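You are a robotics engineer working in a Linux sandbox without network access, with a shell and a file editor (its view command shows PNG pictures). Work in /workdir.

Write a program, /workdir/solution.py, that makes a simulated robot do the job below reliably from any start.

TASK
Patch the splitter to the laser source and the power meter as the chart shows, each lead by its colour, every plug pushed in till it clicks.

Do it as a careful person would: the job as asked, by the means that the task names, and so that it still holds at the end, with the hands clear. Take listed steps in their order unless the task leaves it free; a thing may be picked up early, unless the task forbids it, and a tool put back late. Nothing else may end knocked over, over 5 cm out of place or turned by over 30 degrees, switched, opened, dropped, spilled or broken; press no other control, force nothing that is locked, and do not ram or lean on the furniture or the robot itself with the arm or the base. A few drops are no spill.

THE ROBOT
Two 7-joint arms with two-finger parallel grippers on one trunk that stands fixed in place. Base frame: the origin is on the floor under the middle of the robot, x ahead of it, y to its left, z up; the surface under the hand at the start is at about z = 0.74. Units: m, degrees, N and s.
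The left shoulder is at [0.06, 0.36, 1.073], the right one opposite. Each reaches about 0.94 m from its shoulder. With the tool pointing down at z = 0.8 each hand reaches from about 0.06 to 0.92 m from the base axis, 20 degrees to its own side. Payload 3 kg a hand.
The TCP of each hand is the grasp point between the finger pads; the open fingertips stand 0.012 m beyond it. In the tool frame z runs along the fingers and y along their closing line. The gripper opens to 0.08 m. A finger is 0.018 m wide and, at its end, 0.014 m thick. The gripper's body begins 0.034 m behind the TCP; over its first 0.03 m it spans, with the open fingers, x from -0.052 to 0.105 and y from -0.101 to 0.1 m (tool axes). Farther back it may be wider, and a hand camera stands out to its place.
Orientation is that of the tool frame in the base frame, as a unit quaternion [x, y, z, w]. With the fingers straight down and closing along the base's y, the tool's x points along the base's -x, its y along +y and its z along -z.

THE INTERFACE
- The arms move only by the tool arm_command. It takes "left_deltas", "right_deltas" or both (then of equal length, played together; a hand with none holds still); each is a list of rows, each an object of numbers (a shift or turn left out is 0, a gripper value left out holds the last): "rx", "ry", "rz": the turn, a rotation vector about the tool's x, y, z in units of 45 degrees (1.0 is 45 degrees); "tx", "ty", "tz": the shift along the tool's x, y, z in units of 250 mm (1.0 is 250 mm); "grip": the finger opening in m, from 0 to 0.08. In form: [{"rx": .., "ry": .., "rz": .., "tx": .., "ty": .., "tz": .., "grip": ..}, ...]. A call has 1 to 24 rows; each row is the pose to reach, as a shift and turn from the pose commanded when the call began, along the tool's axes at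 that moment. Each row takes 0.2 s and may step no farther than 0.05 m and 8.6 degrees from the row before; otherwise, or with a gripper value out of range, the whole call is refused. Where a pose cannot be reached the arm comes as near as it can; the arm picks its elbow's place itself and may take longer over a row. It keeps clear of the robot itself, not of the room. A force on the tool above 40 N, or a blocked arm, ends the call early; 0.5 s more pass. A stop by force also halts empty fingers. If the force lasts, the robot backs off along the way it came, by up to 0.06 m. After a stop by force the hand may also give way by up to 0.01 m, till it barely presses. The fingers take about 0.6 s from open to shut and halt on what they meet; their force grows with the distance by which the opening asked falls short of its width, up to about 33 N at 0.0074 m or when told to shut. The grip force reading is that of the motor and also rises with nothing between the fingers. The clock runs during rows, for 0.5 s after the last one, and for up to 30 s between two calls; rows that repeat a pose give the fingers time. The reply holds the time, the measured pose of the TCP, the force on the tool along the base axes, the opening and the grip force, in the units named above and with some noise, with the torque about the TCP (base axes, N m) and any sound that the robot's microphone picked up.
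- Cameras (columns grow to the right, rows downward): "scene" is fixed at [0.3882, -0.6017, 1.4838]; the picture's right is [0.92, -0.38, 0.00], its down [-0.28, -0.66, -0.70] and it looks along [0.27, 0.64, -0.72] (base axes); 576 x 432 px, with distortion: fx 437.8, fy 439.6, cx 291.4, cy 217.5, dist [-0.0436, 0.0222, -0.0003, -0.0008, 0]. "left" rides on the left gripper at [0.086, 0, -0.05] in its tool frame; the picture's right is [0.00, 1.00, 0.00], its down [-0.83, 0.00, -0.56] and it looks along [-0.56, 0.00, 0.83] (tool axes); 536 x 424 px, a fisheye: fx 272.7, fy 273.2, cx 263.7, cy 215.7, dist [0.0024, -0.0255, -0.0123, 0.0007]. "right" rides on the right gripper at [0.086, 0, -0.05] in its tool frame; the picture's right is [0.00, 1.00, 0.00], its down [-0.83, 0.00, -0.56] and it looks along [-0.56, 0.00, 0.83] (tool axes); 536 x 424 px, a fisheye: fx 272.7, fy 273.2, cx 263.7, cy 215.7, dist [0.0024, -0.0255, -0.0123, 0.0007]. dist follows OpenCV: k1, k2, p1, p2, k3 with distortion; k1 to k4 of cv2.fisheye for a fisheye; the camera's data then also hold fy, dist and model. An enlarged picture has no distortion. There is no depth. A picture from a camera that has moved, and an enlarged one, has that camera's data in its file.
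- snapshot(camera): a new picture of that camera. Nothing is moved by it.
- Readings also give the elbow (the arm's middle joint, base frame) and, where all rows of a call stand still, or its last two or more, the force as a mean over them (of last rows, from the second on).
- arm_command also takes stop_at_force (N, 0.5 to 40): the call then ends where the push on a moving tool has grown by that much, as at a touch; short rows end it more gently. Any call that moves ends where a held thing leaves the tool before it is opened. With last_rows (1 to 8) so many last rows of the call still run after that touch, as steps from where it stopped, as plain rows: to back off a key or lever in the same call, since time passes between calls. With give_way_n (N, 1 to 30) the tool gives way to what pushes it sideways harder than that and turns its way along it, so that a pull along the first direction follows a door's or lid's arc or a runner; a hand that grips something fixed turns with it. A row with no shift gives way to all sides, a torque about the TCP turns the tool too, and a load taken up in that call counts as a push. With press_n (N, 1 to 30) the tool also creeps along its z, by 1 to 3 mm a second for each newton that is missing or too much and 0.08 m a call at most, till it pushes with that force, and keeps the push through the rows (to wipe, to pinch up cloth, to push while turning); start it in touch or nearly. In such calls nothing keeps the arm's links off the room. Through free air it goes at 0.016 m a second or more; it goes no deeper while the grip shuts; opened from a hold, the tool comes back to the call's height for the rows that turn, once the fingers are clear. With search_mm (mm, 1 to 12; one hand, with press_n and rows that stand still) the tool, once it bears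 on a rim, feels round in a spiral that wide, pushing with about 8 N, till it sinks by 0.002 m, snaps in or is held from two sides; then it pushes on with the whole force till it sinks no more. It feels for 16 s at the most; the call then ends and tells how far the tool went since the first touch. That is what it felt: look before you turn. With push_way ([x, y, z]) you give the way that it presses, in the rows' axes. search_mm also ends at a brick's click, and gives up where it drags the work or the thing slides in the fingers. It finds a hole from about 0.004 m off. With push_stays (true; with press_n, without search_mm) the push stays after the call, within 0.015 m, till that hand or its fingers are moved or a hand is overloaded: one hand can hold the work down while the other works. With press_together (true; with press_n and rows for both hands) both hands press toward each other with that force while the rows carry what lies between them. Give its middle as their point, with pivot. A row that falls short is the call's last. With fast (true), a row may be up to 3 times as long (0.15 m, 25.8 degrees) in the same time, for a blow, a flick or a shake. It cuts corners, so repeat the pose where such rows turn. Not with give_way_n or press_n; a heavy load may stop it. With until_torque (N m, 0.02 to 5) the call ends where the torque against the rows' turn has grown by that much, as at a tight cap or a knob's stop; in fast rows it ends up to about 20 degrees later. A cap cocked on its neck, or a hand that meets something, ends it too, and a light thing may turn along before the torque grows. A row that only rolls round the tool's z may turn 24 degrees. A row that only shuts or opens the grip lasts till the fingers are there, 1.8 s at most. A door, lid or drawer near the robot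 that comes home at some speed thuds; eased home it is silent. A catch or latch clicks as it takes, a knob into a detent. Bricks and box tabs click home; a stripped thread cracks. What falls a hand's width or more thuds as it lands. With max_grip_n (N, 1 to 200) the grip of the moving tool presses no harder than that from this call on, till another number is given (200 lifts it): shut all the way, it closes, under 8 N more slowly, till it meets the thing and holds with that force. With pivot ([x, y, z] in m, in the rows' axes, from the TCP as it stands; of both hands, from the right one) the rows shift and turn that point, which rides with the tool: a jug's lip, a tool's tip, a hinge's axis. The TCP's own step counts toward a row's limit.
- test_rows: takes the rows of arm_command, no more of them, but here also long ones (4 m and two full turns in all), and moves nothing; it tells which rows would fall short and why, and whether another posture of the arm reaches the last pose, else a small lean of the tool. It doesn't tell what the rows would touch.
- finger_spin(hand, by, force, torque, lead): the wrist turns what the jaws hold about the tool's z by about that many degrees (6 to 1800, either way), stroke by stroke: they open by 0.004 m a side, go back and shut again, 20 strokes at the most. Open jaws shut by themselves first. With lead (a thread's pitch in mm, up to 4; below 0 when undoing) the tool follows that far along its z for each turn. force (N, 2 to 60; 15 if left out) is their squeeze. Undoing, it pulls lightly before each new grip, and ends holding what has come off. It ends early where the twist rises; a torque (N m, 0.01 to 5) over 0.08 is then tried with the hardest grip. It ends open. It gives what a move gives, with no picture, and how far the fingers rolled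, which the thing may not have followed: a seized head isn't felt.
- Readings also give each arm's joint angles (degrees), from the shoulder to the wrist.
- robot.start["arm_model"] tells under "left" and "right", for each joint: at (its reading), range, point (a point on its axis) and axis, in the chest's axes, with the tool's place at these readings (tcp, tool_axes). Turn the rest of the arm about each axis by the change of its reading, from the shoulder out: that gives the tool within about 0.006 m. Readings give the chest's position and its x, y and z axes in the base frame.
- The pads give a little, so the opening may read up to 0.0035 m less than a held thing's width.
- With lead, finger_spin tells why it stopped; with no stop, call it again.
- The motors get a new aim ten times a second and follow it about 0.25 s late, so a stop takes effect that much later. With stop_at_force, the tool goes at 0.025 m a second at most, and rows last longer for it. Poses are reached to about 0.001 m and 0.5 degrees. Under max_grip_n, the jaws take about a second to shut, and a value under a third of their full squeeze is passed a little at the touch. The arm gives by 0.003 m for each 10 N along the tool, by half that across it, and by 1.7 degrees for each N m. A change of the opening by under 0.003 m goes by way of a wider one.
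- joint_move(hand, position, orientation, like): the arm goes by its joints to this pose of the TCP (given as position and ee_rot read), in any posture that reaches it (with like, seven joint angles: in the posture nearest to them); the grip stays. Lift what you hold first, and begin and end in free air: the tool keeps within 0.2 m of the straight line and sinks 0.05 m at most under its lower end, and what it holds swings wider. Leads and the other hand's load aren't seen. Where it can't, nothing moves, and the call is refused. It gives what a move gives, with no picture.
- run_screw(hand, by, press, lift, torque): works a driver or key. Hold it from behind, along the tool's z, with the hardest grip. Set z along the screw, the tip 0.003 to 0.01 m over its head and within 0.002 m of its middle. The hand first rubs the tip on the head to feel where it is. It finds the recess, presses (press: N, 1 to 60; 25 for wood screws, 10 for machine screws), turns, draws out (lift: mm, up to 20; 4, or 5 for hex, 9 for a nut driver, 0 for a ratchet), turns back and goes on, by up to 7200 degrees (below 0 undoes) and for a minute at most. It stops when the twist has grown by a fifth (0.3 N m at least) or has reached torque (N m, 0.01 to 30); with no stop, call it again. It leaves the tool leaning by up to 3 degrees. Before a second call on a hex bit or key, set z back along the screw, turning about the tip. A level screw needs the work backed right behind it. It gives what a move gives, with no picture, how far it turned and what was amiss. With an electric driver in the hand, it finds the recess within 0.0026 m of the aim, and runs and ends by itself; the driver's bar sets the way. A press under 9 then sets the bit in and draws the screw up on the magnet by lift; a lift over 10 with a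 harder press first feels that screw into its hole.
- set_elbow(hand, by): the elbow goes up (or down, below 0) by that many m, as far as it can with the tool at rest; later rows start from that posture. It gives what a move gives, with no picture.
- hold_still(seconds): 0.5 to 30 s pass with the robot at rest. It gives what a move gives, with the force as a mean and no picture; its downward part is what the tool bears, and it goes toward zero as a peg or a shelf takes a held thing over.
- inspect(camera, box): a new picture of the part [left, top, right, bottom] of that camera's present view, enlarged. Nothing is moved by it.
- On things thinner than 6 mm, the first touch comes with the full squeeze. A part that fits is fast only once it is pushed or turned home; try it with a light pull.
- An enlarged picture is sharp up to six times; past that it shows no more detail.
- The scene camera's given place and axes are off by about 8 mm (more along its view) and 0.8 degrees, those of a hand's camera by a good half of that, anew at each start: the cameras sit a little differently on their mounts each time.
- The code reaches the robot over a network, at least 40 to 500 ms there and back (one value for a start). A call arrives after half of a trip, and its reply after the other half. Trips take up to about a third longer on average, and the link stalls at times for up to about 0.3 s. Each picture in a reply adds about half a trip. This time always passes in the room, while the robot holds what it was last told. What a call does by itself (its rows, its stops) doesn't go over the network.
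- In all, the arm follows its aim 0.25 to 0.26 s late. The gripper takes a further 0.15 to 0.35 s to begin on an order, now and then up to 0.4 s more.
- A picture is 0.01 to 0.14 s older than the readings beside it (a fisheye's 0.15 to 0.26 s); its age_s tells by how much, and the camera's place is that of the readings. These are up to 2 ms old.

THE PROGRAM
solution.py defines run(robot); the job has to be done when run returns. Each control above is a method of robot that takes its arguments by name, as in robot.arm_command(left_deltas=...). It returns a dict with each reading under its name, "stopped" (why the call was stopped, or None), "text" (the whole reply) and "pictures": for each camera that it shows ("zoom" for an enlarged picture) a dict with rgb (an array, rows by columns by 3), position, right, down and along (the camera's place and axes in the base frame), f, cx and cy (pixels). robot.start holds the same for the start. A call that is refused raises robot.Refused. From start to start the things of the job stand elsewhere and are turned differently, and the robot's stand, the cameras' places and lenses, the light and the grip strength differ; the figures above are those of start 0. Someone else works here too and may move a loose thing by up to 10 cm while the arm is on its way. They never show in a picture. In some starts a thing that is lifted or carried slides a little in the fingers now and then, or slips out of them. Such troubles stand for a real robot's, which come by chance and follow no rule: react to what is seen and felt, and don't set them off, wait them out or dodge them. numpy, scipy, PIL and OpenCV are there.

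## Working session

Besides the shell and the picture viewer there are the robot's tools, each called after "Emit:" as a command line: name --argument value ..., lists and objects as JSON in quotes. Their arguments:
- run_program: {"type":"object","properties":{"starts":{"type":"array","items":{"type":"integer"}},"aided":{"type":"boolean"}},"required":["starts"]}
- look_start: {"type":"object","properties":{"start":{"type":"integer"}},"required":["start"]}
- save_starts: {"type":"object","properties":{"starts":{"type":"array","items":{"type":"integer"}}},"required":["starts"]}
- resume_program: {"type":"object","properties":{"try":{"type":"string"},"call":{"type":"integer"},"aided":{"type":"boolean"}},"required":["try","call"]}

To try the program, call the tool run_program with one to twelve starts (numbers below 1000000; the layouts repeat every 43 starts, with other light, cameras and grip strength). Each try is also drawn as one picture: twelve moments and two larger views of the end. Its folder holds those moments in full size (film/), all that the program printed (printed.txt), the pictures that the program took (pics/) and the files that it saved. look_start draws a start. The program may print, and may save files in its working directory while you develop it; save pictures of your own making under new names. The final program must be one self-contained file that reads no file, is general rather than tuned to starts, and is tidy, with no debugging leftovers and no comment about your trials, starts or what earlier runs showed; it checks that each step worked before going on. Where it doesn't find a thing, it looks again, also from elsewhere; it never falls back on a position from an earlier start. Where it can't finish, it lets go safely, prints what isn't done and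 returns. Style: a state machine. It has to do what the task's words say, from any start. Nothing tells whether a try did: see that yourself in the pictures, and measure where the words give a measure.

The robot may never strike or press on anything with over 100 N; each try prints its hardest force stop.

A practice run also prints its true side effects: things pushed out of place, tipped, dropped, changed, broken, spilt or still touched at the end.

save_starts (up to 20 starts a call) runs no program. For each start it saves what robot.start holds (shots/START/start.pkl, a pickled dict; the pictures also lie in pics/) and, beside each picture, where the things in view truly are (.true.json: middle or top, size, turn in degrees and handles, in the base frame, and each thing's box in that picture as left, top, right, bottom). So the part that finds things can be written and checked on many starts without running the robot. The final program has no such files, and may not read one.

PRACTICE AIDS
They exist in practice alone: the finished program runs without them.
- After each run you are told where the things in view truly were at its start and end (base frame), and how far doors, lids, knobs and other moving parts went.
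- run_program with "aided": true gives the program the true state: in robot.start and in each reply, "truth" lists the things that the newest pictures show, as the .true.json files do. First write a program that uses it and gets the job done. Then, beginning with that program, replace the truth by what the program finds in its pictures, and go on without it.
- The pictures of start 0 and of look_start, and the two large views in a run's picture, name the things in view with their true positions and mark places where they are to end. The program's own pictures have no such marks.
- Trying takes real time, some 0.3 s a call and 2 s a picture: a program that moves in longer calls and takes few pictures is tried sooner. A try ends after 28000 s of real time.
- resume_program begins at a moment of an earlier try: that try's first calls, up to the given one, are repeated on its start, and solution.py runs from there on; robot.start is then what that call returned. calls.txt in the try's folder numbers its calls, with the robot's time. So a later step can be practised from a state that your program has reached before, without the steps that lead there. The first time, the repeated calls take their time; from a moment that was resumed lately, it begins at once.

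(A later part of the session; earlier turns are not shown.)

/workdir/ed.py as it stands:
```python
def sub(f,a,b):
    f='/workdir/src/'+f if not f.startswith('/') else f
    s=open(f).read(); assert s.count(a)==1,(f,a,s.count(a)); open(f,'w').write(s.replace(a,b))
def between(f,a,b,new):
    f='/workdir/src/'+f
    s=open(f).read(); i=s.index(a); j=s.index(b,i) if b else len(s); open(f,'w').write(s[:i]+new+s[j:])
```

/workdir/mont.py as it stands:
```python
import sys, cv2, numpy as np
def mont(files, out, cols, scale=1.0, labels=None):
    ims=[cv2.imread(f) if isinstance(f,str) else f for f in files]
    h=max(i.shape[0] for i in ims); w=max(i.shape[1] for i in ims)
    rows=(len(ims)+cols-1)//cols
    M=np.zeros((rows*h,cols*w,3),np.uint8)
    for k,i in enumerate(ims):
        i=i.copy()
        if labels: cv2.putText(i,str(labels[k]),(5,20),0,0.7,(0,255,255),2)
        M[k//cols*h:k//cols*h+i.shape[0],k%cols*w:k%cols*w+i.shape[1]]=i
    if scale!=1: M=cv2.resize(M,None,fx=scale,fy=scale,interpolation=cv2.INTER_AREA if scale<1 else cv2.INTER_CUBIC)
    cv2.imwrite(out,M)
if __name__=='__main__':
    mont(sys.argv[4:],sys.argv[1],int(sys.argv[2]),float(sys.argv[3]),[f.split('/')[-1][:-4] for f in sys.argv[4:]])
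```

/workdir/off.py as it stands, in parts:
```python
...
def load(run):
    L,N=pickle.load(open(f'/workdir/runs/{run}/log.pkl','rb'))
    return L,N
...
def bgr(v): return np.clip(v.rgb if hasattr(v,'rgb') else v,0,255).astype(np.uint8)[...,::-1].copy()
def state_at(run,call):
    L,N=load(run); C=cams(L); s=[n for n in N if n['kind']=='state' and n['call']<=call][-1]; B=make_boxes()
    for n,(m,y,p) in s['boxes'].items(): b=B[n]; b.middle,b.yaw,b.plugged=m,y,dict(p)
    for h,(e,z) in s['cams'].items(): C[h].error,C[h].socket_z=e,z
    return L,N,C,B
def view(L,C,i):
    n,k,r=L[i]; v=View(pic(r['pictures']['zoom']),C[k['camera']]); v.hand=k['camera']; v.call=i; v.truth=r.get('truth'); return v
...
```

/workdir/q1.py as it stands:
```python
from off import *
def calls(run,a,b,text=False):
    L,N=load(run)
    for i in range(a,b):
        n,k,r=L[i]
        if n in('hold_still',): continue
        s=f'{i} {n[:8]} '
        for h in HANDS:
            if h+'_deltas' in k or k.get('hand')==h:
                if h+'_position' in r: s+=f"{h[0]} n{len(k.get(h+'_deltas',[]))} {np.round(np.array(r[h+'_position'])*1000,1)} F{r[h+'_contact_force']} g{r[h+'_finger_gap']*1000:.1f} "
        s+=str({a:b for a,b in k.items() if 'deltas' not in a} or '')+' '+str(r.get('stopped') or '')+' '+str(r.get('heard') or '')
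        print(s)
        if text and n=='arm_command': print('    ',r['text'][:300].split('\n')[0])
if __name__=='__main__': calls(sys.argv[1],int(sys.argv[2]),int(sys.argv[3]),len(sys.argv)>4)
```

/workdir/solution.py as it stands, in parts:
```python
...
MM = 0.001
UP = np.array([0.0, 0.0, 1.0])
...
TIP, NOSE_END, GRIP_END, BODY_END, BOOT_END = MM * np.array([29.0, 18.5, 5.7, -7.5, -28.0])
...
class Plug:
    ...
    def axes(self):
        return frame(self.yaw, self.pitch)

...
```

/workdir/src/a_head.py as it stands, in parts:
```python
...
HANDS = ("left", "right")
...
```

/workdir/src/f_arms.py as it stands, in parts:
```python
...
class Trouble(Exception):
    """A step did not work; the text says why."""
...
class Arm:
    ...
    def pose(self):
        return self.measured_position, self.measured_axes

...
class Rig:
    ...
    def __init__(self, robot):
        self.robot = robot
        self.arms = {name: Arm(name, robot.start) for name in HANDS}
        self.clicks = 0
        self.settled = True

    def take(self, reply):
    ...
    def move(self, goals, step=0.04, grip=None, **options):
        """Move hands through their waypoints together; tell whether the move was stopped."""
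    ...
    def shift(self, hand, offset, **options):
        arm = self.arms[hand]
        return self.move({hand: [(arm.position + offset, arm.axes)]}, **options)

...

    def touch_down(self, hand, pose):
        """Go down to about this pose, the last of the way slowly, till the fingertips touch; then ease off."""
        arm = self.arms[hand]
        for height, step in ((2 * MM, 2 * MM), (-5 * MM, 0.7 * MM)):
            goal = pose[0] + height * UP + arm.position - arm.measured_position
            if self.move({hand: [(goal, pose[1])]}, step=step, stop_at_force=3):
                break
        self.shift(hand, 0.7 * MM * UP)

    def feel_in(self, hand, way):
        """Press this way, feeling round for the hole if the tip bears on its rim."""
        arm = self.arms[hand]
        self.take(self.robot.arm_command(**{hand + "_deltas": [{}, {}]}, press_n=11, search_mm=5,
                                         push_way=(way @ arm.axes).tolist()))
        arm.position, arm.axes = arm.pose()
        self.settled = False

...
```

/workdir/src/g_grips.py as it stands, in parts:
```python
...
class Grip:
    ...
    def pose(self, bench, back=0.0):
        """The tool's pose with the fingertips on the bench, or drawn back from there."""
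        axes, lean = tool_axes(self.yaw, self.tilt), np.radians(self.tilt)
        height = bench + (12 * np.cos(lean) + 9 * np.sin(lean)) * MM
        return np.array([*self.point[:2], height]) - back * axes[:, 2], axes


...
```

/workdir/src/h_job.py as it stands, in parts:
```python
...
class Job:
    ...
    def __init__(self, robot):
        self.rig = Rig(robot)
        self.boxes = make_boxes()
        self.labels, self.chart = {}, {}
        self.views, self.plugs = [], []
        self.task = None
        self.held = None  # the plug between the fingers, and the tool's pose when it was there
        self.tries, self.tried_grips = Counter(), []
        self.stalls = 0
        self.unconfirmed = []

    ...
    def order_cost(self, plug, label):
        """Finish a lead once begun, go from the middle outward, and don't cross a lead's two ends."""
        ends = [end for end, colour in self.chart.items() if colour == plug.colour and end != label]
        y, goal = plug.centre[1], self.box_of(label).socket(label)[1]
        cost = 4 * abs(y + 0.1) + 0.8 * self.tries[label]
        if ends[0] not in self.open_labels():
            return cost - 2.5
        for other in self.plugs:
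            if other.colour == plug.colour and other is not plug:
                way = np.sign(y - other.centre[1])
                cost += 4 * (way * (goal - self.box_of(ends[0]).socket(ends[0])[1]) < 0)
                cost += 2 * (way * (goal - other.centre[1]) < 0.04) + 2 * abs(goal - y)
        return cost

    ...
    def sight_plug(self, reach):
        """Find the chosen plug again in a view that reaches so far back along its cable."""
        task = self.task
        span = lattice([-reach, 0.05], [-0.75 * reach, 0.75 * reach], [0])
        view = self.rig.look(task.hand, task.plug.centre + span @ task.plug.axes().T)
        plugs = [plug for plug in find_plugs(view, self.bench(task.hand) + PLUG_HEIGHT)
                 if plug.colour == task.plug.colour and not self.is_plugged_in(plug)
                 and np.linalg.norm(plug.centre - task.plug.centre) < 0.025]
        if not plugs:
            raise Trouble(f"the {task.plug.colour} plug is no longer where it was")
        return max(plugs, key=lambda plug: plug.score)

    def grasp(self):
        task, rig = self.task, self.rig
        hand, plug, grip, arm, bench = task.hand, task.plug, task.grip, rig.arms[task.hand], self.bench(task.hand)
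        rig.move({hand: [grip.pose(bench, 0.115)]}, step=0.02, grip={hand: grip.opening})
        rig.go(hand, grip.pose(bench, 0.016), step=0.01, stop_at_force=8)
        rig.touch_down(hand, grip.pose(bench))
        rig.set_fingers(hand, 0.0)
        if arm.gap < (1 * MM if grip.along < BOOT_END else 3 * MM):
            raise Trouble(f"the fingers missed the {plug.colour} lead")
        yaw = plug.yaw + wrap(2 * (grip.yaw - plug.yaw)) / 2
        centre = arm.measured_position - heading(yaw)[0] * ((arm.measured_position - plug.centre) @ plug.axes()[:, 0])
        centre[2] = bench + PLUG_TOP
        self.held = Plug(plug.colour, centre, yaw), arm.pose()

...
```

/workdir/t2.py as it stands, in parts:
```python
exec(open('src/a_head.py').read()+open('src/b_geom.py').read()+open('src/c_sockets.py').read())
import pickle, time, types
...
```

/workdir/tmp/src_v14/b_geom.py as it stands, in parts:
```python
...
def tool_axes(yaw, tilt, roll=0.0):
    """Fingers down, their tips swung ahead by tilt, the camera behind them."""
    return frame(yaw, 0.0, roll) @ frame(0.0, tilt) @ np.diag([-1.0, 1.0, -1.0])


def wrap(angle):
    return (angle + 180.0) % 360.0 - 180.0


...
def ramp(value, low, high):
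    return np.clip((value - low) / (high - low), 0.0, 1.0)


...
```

```bash
cd /workdir && python q1.py 016_start0 68 80 t; python q1.py 016_start0 298 310 t; python q1.py 016_start25 322 332 t; python q1.py 016_start0 238 246 t
```

```text
68 inspect {'camera': 'left', 'box': [236, 249, 343, 354]}  
69 arm_comm l n3 [739.5 121.4 794.2] F[0.4, -0.1, -0.7] g8.2   
     time_s: 105.7
71 inspect {'camera': 'left', 'box': [236, 248, 343, 354]}  
72 arm_comm l n2 [740.1 122.7 793.8] F[0.0, -0.2, 0.1] g8.2   
     time_s: 108.1
74 inspect {'camera': 'left', 'box': [235, 249, 343, 354]}  
75 arm_comm l n12 [745.  123.3 793.5] F[0.3, 0.7, 0.3] g8.2 {'stop_at_force': 5} stopped in row 7 (left hand): the force on the tool changed by as much as was asked; the commanded pose now lies on the row's line, as far along as the tool got 
     time_s: 111.5
76 arm_comm l n2 [757.  123.6 794.3] F[-1.3, 0.6, 0.4] g8.2 {'press_n': 11, 'search_mm': 5, 'push_way': [-0.9398325856047087, 0.02580241668356245, 0.34065957542516817]} stopped in row 2 (left hand): it sank and bears again, or is held from two sides; the commanded pose is now the measured one snap
     time_s: 116.0
77 arm_comm l n1 [756.9 123.6 794.2] F[-0.3, -0.4, -0.1] g18.3   
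     time_s: 117.5
78 arm_comm l n6 [729.5 123.7 875.1] F[-0.3, 0.4, 0.4] g18.3   
     time_s: 119.3
79 arm_comm l n3 [695.1 127.9 893.8] F[0.2, -0.2, 0.0] g18.3   
     time_s: 120.5
298 inspect {'camera': 'left', 'box': [237, 252, 343, 355]}  
299 arm_comm l n6 [730.8 181.2 794. ] F[0.2, -0.1, 0.1] g8.2 {'stop_at_force': 6}  
     time_s: 404.1
301 inspect {'camera': 'left', 'box': [237, 252, 344, 355]}  
302 arm_comm l n3 [736.  182.6 792.9] F[0.3, -0.5, 0.1] g8.2   
     time_s: 406.9
304 inspect {'camera': 'left', 'box': [236, 253, 344, 356]}  
305 arm_comm l n14 [742.8 182.2 792.9] F[-0.1, 0.1, -0.1] g8.2 {'stop_at_force': 5} stopped in row 9 (left hand): the force on the tool changed by as much as was asked; the commanded pose now lies on the row's line, as far along as the tool got 
     time_s: 410.6
306 arm_comm l n2 [756.  183.4 793.7] F[-0.5, -0.5, 0.0] g8.2 {'press_n': 11, 'search_mm': 5, 'push_way': [-0.9376902417510831, 0.02650854760056202, 0.3464596764832872]} stopped in row 2 (left hand): it sank and bears again, or is held from two sides; the commanded pose is now the measured one snap
     time_s: 414.9
307 arm_comm l n1 [756.1 183.4 793.8] F[-0.2, -1.1, 0.2] g18.5   
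     time_s: 416.1
308 arm_comm l n6 [728.8 182.5 875. ] F[-0.1, 0.2, -0.2] g18.5   
     time_s: 417.9
309 arm_comm l n3 [693.6 188.1 895.2] F[-0.4, -0.1, -0.2] g18.5   
     time_s: 419.1
322 inspect {'camera': 'left', 'box': [225, 261, 306, 347]}  
323 arm_comm l n3 [740.3  85.6 794.4] F[-0.5, -0.5, 0.2] g7.7   
     time_s: 612.9
325 inspect {'camera': 'left', 'box': [226, 259, 307, 347]}  
326 arm_comm l n13 [749.8  84.4 793.5] F[-1.9, 0.9, 0.2] g7.7 {'stop_at_force': 5} stopped in row 12 (left hand): the force on the tool changed by as much as was asked; the commanded pose now lies on the row's line, as far along as the tool got 
     time_s: 618.8
327 arm_comm l n2 [750.   84.  793.7] F[-8.9, 0.6, 2.1] g7.7   
     time_s: 620.3
328 arm_comm l n2 [750.3  84.  792.3] F[-11.5, -0.8, 2.5] g7.7   
     time_s: 621.8
329 arm_comm l n2 [757.8  84.2 798.5] F[0.5, -0.5, -0.7] g7.7 {'press_n': 11, 'search_mm': 5, 'push_way': [-0.9441736129015569, -0.009965584393597099, 0.3292975490769918]} stopped in row 2 (left hand): it sank and bears again, or is held from two sides; the commanded pose is now the measured one 
     time_s: 638.9
330 arm_comm l n9 [728.   83.9 797.9] F[-0.6, 0.9, -0.3] g7.7 {'stop_at_force': 15}  
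     time_s: 641.7
331 arm_comm l n5 [727.1  83.9 846.6] F[0.3, 1.0, -0.5] g7.7   
     time_s: 643.8
238 test_row   
239 arm_comm r n7 [ 568.  -234.1  865.4] F[0.1, -0.6, -0.7] g18.3   
     time_s: 324.4
240 arm_comm r n11 [ 597.3 -218.7  771.6] F[-0.6, -0.5, 0.3] g18.3 {'stop_at_force': 8}  
     time_s: 329.2
241 arm_comm r n9 [ 602.6 -218.   759.3] F[0.7, 0.6, 0.8] g18.3 {'stop_at_force': 3}  
     time_s: 331.6
242 arm_comm r n12 [ 603.1 -217.8  754.5] F[0.1, -0.8, 0.5] g18.3 {'stop_at_force': 3} stopped in row 8 (right hand): the force on the tool passed its limit at 40 N (the readings are from after the stop); the commanded pose is now the measured one 
     time_s: 333.8
243 arm_comm r n2 [ 603.1 -217.8  755.5] F[0.8, -0.2, 0.5] g18.3   
     time_s: 334.8
244 arm_comm r n1 [ 603.1 -217.8  755.5] F[-0.3, -0.1, -0.2] g8.0   
     time_s: 336.0
245 arm_comm r n2 [ 603.3 -217.2  758.2] F[-0.6, 0.1, 0.2] g8.0   
     time_s: 337.0
```

```bash
cd /workdir && cat > q9.py <<'E'
from off import *
for run in sys.argv[1:]:
    L,N=load(run); out=[]
    for i,(n,k,r) in enumerate(L):
        if n=='arm_command' and k.get('stop_at_force')==3 and r['stopped']:
            h=[h for h in HANDS if h+'_deltas' in k][0]
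            ax=Rotation.from_quat(r[h+'_ee_rot']).as_matrix(); lean=np.arccos(-ax[2,2]); p=r[h+'_position']
            out.append(f"{i}{h[0]}:t{np.degrees(lean):.0f} {1000*p[2]-(12*np.cos(lean)+9*np.sin(lean)):.1f}{'!' if '40 N' in r['stopped'] else ''}")
    print(run,' '.join(out))
E
python q9.py 016_start0 016_start18 016_start25; python q1.py 016_start25 280 289;  python q1.py 016_start18 532 541
```

```text
016_start0 52l:t20 740.2 98r:t20 740.2 144r:t20 740.3 192l:t20 740.4 242r:t20 740.2! 264r:t20 741.4 285l:t20 740.3 328l:t20 740.2 378l:t20 742.3 392l:t20 742.6 412l:t20 740.3 455r:t20 740.4 504l:t20 740.3 548r:t0 740.6 570r:t20 740.4
016_start18 52r:t20 740.3 101l:t20 740.4 151r:t20 740.3 160r:t20 740.9 180r:t20 740.4 223l:t20 740.4 235l:t20 740.2 255r:t20 740.3 304l:t20 740.0 359l:t20 740.3 412l:t20 740.4 425l:t20 741.4 445r:t20 740.1 488l:t20 740.4 537r:t0 740.3 559r:t0 740.4 581r:t20 740.2 627l:t0 740.3 649l:t20 740.2
016_start25 51r:t20 740.3 96r:t20 740.3 144r:t20 740.3 189l:t20 740.2 235r:t20 740.3 285r:t0 740.5 306l:t20 740.4 374l:t20 740.1 423r:t0 740.6 445r:t20 740.1 491r:t0 740.3 514r:t0 740.5 536r:t20 740.2 582r:t0 740.2 604r:t20 740.4
280 inspect {'camera': 'right', 'box': [84, 0, 409, 256]}  
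281 test_row   
282 arm_comm r n6 [ 578.9 -207.2  868.2] F[-1.0, -0.6, 0.2] g18.1   
283 arm_comm r n11 [ 578.2 -207.5  770.3] F[-0.1, 0.0, -0.5] g18.1 {'stop_at_force': 8}  
284 arm_comm r n9 [ 579.2 -206.9  755.7] F[-0.8, -0.6, -0.6] g18.1 {'stop_at_force': 3}  
285 arm_comm r n11 [ 578.9 -206.9  752.5] F[-0.8, 0.5, -0.9] g18.1 {'stop_at_force': 3} stopped in row 10 (right hand): the force on the tool changed by as much as was asked; the commanded pose now lies on the row's line, as far along as the tool got 
286 arm_comm r n2 [ 579.  -206.9  752.4] F[0.4, 0.2, -0.4] g18.1   
287 arm_comm r n1 [ 579.  -206.9  752.5] F[-0.1, 0.4, -0.1] g0.9   
288 arm_comm r n1 [ 579.  -206.9  752.5] F[-0.4, 0.4, 0.1] g18.1   
532 inspect {'camera': 'right', 'box': [126, 0, 445, 259]}  
533 test_row   
534 arm_comm r n4 [702.1   4.2 870.1] F[-0.6, -0.1, 1.2] g18.1   
535 arm_comm r n12 [704.1   4.2 767.9] F[0.5, -0.1, 0.1] g18.1 {'stop_at_force': 8}  
536 arm_comm r n8 [703.    4.4 755.9] F[-0.3, -0.1, 0.5] g18.1 {'stop_at_force': 3}  
537 arm_comm r n12 [703.3   5.4 752.3] F[-0.2, 0.9, 0.3] g18.1 {'stop_at_force': 3} stopped in row 10 (right hand): the force on the tool changed by as much as was asked; the commanded pose now lies on the row's line, as far along as the tool got 
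538 arm_comm r n2 [703.5   5.3 752.3] F[-0.2, 0.9, 0.8] g17.7   
539 arm_comm r n1 [702.6   5.5 752.3] F[-0.9, 0.4, 0.6] g0.9   
540 arm_comm r n1 [703.3   5.9 752.9] F[-0.8, 0.8, -0.4] g17.9   
```

```bash
cd /workdir && python q1.py 016_start18 216 238; cat > q10.py <<'E'
from off import *
run=sys.argv[1]; calls=list(map(int,sys.argv[2:]))
L,N,C,B=state_at(run,calls[0])
ims=[bgr(view(L,C,i)) for i in calls]
h=420
ims=[cv2.resize(im,(int(im.shape[1]*h/im.shape[0]),h)) for im in ims]
cv2.imwrite('tmp/q10.png',np.hstack(ims))
E
python q10.py 016_start18 218 229; cat mont.py
```

```text
216 arm_comm l n9 [588.4 -85.8 874.9] F[0.2, 0.2, 0.0] g18.2 r n9 [ 550.  -421.6  991.8] F[-0.4, -0.2, 0.7] g18.0   
218 inspect {'camera': 'left', 'box': [194, 102, 339, 247]}  
219 test_row   
220 arm_comm l n7 [ 549.8 -125.5  864.3] F[0.9, -0.4, -0.3] g18.2   
221 arm_comm l n11 [572.6 -99.8 768.1] F[0.4, 0.3, -0.2] g18.2 {'stop_at_force': 8}  
222 arm_comm l n7 [576.5 -97.5 758.9] F[-0.5, 0.1, -0.8] g18.2 {'stop_at_force': 3}  
223 arm_comm l n14 [576.  -95.6 754.8] F[0.5, 0.3, -0.1] g18.2 {'stop_at_force': 3} stopped in row 10 (left hand): the force on the tool changed by as much as was asked; the commanded pose now lies on the row's line, as far along as the tool got 
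224 arm_comm l n2 [575.9 -96.  754.8] F[0.2, 0.6, -0.3] g18.2   
225 arm_comm l n1 [575.8 -96.  754.7] F[0.3, -0.4, 0.5] g8.0   
226 arm_comm l n2 [574.8 -96.5 757.5] F[0.2, 0.1, -0.4] g8.0   
227 arm_comm l n7 [575.3 -96.4 845.3] F[0.0, -0.2, -0.5] g8.0   
229 inspect {'camera': 'left', 'box': [218, 252, 302, 343]}  
230 test_row   
231 test_row   
232 arm_comm l n11 [ 542.4 -181.1  843.1] F[0.1, 0.3, -0.1] g8.0   
233 arm_comm l n8 [ 543.6 -179.7  772.7] F[0.3, 0.6, -0.3] g8.0 {'stop_at_force': 8}  
234 arm_comm l n9 [ 541.9 -182.1  757.5] F[-0.2, 0.2, -0.5] g8.0 {'stop_at_force': 3}  
235 arm_comm l n12 [ 542.4 -180.9  754.5] F[0.3, -0.1, 0.4] g8.0 {'stop_at_force': 3} stopped in row 7 (left hand): the force on the tool changed by as much as was asked; the commanded pose now lies on the row's line, as far along as the tool got 
236 arm_comm l n2 [ 542.4 -180.8  754.5] F[-0.7, -0.4, 0.4] g8.0   
237 arm_comm l n1 [ 541.8 -181.8  754.4] F[0.0, -0.4, 0.1] g18.4   
import sys, cv2, numpy as np
def mont(files, out, cols, scale=1.0, labels=None):
    ims=[cv2.imread(f) if isinstance(f,str) else f for f in files]
    h=max(i.shape[0] for i in ims); w=max(i.shape[1] for i in ims)
    rows=(len(ims)+cols-1)//cols
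    M=np.zeros((rows*h,cols*w,3),np.uint8)
    for k,i in enumerate(ims):
        i=i.copy()
        if labels: cv2.putText(i,str(labels[k]),(5,20),0,0.7,(0,255,255),2)
        M[k//cols*h:k//cols*h+i.shape[0],k%cols*w:k%cols*w+i.shape[1]]=i
    if scale!=1: M=cv2.resize(M,None,fx=scale,fy=scale,interpolation=cv2.INTER_AREA if scale<1 else cv2.INTER_CUBIC)
    cv2.imwrite(out,M)
if __name__=='__main__':
    mont(sys.argv[4:],sys.argv[1],int(sys.argv[2]),float(sys.argv[3]),[f.split('/')[-1][:-4] for f in sys.argv[4:]])
```

View /workdir/tmp/q10.png

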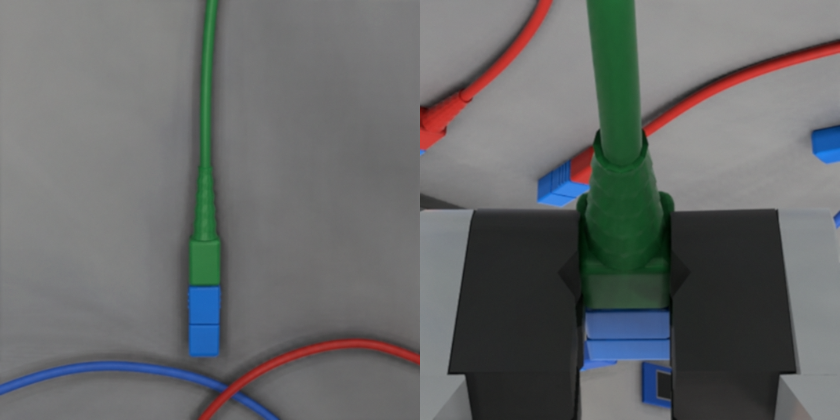

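```bash
cd /workdir && cat > q11.py <<'E'
from off import *
for run in sys.argv[1:]:
    L,N=load(run)
    tr={}
    for n in N:
        if n['kind']!='plugs': continue
        T={}
        for i in range(max(1,n['call']-8),n['call']+1):
            for t in L[i][2].get('truth') or []: T[t['name']]=t
        if not T: continue
        P=[(k,np.array(t.get('middle',t.get('top')))) for k,t in T.items() if 'plug' in k]
        for p in n['plugs']:
            d=[(np.linalg.norm((c-p['centre'])[:2]),k,c) for k,c in P if p['colour'] in k]
            d=min(d,key=lambda x:x[0]) if d else (9,None,np.zeros(3))
            if d[0]>0.012 or d[2][2]>0.77: print(run,n['call'],p['colour'],np.round(p['centre']*1000),round(p['yaw']),round(p['score'],2),'nearest',d[1],np.round(d[2]*1000))
E
python - <<'E'
import pickle
L,N=pickle.load(open('/workdir/runs/016_start0/log.pkl','rb'))
print(L[0][2]['truth'][:6])
E
python q11.py 016_start0 016_start18 016_start25
```

```text
[{'name': 'yellow test lead', 'centre': [0.589, 0.356, 0.742], 'corners': [[0.512, 0.348, 0.741], [0.671, 0.29, 0.744], [0.693, 0.342, 0.744], [0.55, 0.422, 0.741]], 'top_z': 0.744}, {'name': 'yellow plug', 'centre': [0.716, 0.332, 0.744], 'size': [0.009, 0.007, 0.057], 'yaw': -113.0, 'tilt': 90, 'foot_top_z': [0.74, 0.747]}, {'name': 'yellow plug', 'centre': [0.694, 0.281, 0.744], 'size': [0.009, 0.007, 0.057], 'yaw': -113.0, 'tilt': 90, 'foot_top_z': [0.74, 0.747]}, {'name': 'blue test lead', 'centre': [0.593, -0.173, 0.744], 'corners': [[0.515, -0.168, 0.742], [0.553, -0.242, 0.745], [0.696, -0.142, 0.744], [0.666, -0.094, 0.744]], 'top_z': 0.749}, {'name': 'blue plug', 'centre': [0.687, -0.081, 0.744], 'size': [0.009, 0.007, 0.057], 'yaw': -58.0, 'tilt': 90, 'foot_top_z': [0.74, 0.747]}, {'name': 'blue plug', 'centre':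 [0.717, -0.129, 0.744], 'size': [0.009, 0.007, 0.057], 'yaw': -58.0, 'tilt': 90, 'foot_top_z': [0.74, 0.747]}]Traceback (most recent call last):
  File "/workdir/q11.py", line 13, in <module>
    d=[(np.linalg.norm((c-p['centre'])[:2]),k,c) for k,c in P if p['colour'] in k]
                        ~^~~~~~~~~~~~
TypeError: unsupported operand type(s) for -: 'NoneType' and 'float'
```

```bash
cd /workdir && cat > q11.py <<'E'
from off import *
for run in sys.argv[1:]:
    L,N=load(run)
    for n in N:
        if n['kind']!='plugs': continue
        P=[]
        for i in range(max(1,n['call']-8),n['call']+1):
            if L[i][0]=='inspect':
                P+=[(t['name'],np.array(t['centre'])) for t in L[i][2].get('truth') or [] if 'plug' in t['name']]
        for p in n['plugs']:
            d=[(np.linalg.norm((c-p['centre'])[:2]),k,c) for k,c in P if p['colour'] in k]
            d=min(d,key=lambda x:x[0]) if d else (9,None,np.zeros(3))
            if d[0]>0.012 or d[2][2]>0.77: print(run[4:],n['call'],p['colour'],np.round(p['centre'][:2]*1000),round(p['yaw']),round(p['score'],2),'near',np.round(d[2]*1000))
E
python q11.py 016_start0 016_start18 016_start25
```

```text
start0 87 blue [688. 156.] 14 0.54 near [760. 123. 782.]
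start0 133 blue [769. -75.] 176 0.52 near [757. -99. 782.]
start0 362 blue [775. -75.] 178 0.49 near [757. -99. 782.]
start0 599 green [ 526. -106.] -79 1.0 near [ 755. -179.  782.]
start18 681 red [670.  33.] 54 0.95 near [745.   1. 782.]
start25 40 blue [ 646. -268.] -178 0.48 near [ 669. -267.  744.]
start25 85 blue [ 645. -268.] -177 0.49 near [ 669. -267.  744.]
start25 273 orange [ 704. -270.] 141 0.51 near [ 772. -240.  782.]
start25 295 blue [ 647. -268.] -178 0.49 near [ 669. -267.  744.]
start25 363 orange [ 705. -270.] 141 0.51 near [ 772. -240.  782.]
start25 411 blue [ 646. -268.] -177 0.49 near [ 669. -267.  744.]
start25 411 orange [ 704. -270.] 141 0.48 near [ 772. -240.  782.]
start25 434 orange [ 704. -270.] 140 0.55 near [ 772. -240.  782.]
start25 479 blue [ 647. -268.] -178 0.5 near [ 669. -267.  744.]
start25 479 orange [ 706. -270.] 141 0.47 near [ 772. -240.  782.]
start25 502 green [ 645. -256.] 141 0.47 near [ 666. -270.  744.]
start25 639 blue [ 538. -202.] -57 1.0 near [ 772. -200.  782.]
```

```bash
cd /workdir && cp -r src tmp/src_v16 && python - <<'E'
from ed import *
between('f_arms.py','    def touch_down(self','    def feel_in','''    def touch_down(self, hand, pose):
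        """Go down to about this pose, to just over the bench; the first times its height is found by touch."""
        arm, drop = self.arms[hand], fingertip_drop(pose[1])
        floor = min(self.touches) + drop + 0.6 * MM if len(self.touches) > 2 else pose[0][2] - 5 * MM
        for z, step in ((pose[0][2] + 2 * MM, 2 * MM), (floor, 0.7 * MM)):
            goal = np.array([*pose[0][:2], z]) + arm.position - arm.measured_position
            if self.move({hand: [(goal, pose[1])]}, step=step, stop_at_force=3):
                self.touches.append(arm.measured_position[2] - drop)
                self.shift(hand, 0.7 * MM * UP)
                return

''')
sub('f_arms.py','''        self.clicks = 0
''','''        self.clicks = 0
        self.touches = []
''')
sub('b_geom.py','''def wrap(angle):''','''def fingertip_drop(axes):
    """How far the lowest edge of the fingertips lies under the TCP."""
    return np.abs(axes[2]) @ [9 * MM, 0.0, 12 * MM]


def wrap(angle):''')
sub('g_grips.py','''        axes, lean = tool_axes(self.yaw, self.tilt), np.radians(self.tilt)
        height = bench + (12 * np.cos(lean) + 9 * np.sin(lean)) * MM
        return np.array([*self.point[:2], height]) - back * axes[:, 2], axes''','''        axes = tool_axes(self.yaw, self.tilt)
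        return np.array([*self.point[:2], bench + fingertip_drop(axes)]) - back * axes[:, 2], axes''')
sub('h_job.py','(1 * MM if grip.along < BOOT_END else 3 * MM)','(0.5 * MM if grip.along < BOOT_END else 3 * MM)')
sub('h_job.py','''        self.tries, self.tried_grips = Counter(), []
''','''        self.tries, self.tried_grips = Counter(), []
        self.vanished = []  # sightings that a closer look did not bear out
''')
sub('h_job.py','''        cost = 4 * abs(y + 0.1) + 0.8 * self.tries[label]
''','''        cost = 4 * abs(y + 0.1) + 0.8 * self.tries[label] + 7 * ramp(plug.score, 0.7, 0.5)
        cost += 5 * sum(np.linalg.norm(plug.centre - old.centre) < 0.015 for old in self.vanished)
''')
sub('h_job.py','''        """Finish a lead once begun, go from the middle outward, and don't cross a lead's two ends."""''','''        """Take what is surely seen, finish a lead once begun, go from the middle out, and cross no ends."""''')
sub('h_job.py','''            if other.colour == plug.colour and other is not plug:''','''            if other.colour == plug.colour and other is not plug and other.score > 0.6:''')
sub('h_job.py','''        if not plugs:
            raise Trouble(f"the {task.plug.colour} plug is no''','''        if not plugs:
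            self.vanished.append(task.plug)
            raise Trouble(f"the {task.plug.colour} plug is no''')
E
cat src/*.py dev.py > solution.py && python -c "import solution" && python - <<'E'
import pickle,glob,numpy as np
s=[]
for r in glob.glob('/workdir/runs/01[4-6]*/log.pkl'):
    L,N=pickle.load(open(r,'rb'))
    for n in N:
        if n['kind']=='plugs': s+=[p['score'] for p in n['plugs']]
print(np.histogram(s,bins=np.arange(0.45,1.06,0.05)))
E
```

```text
(array([ 25,  10,   5,   7,  16,  18,   8,  27,  77,  89, 228,   7]), array([0.45, 0.5 , 0.55, 0.6 , 0.65, 0.7 , 0.75, 0.8 , 0.85, 0.9 , 0.95,
       1.  , 1.05]))
```

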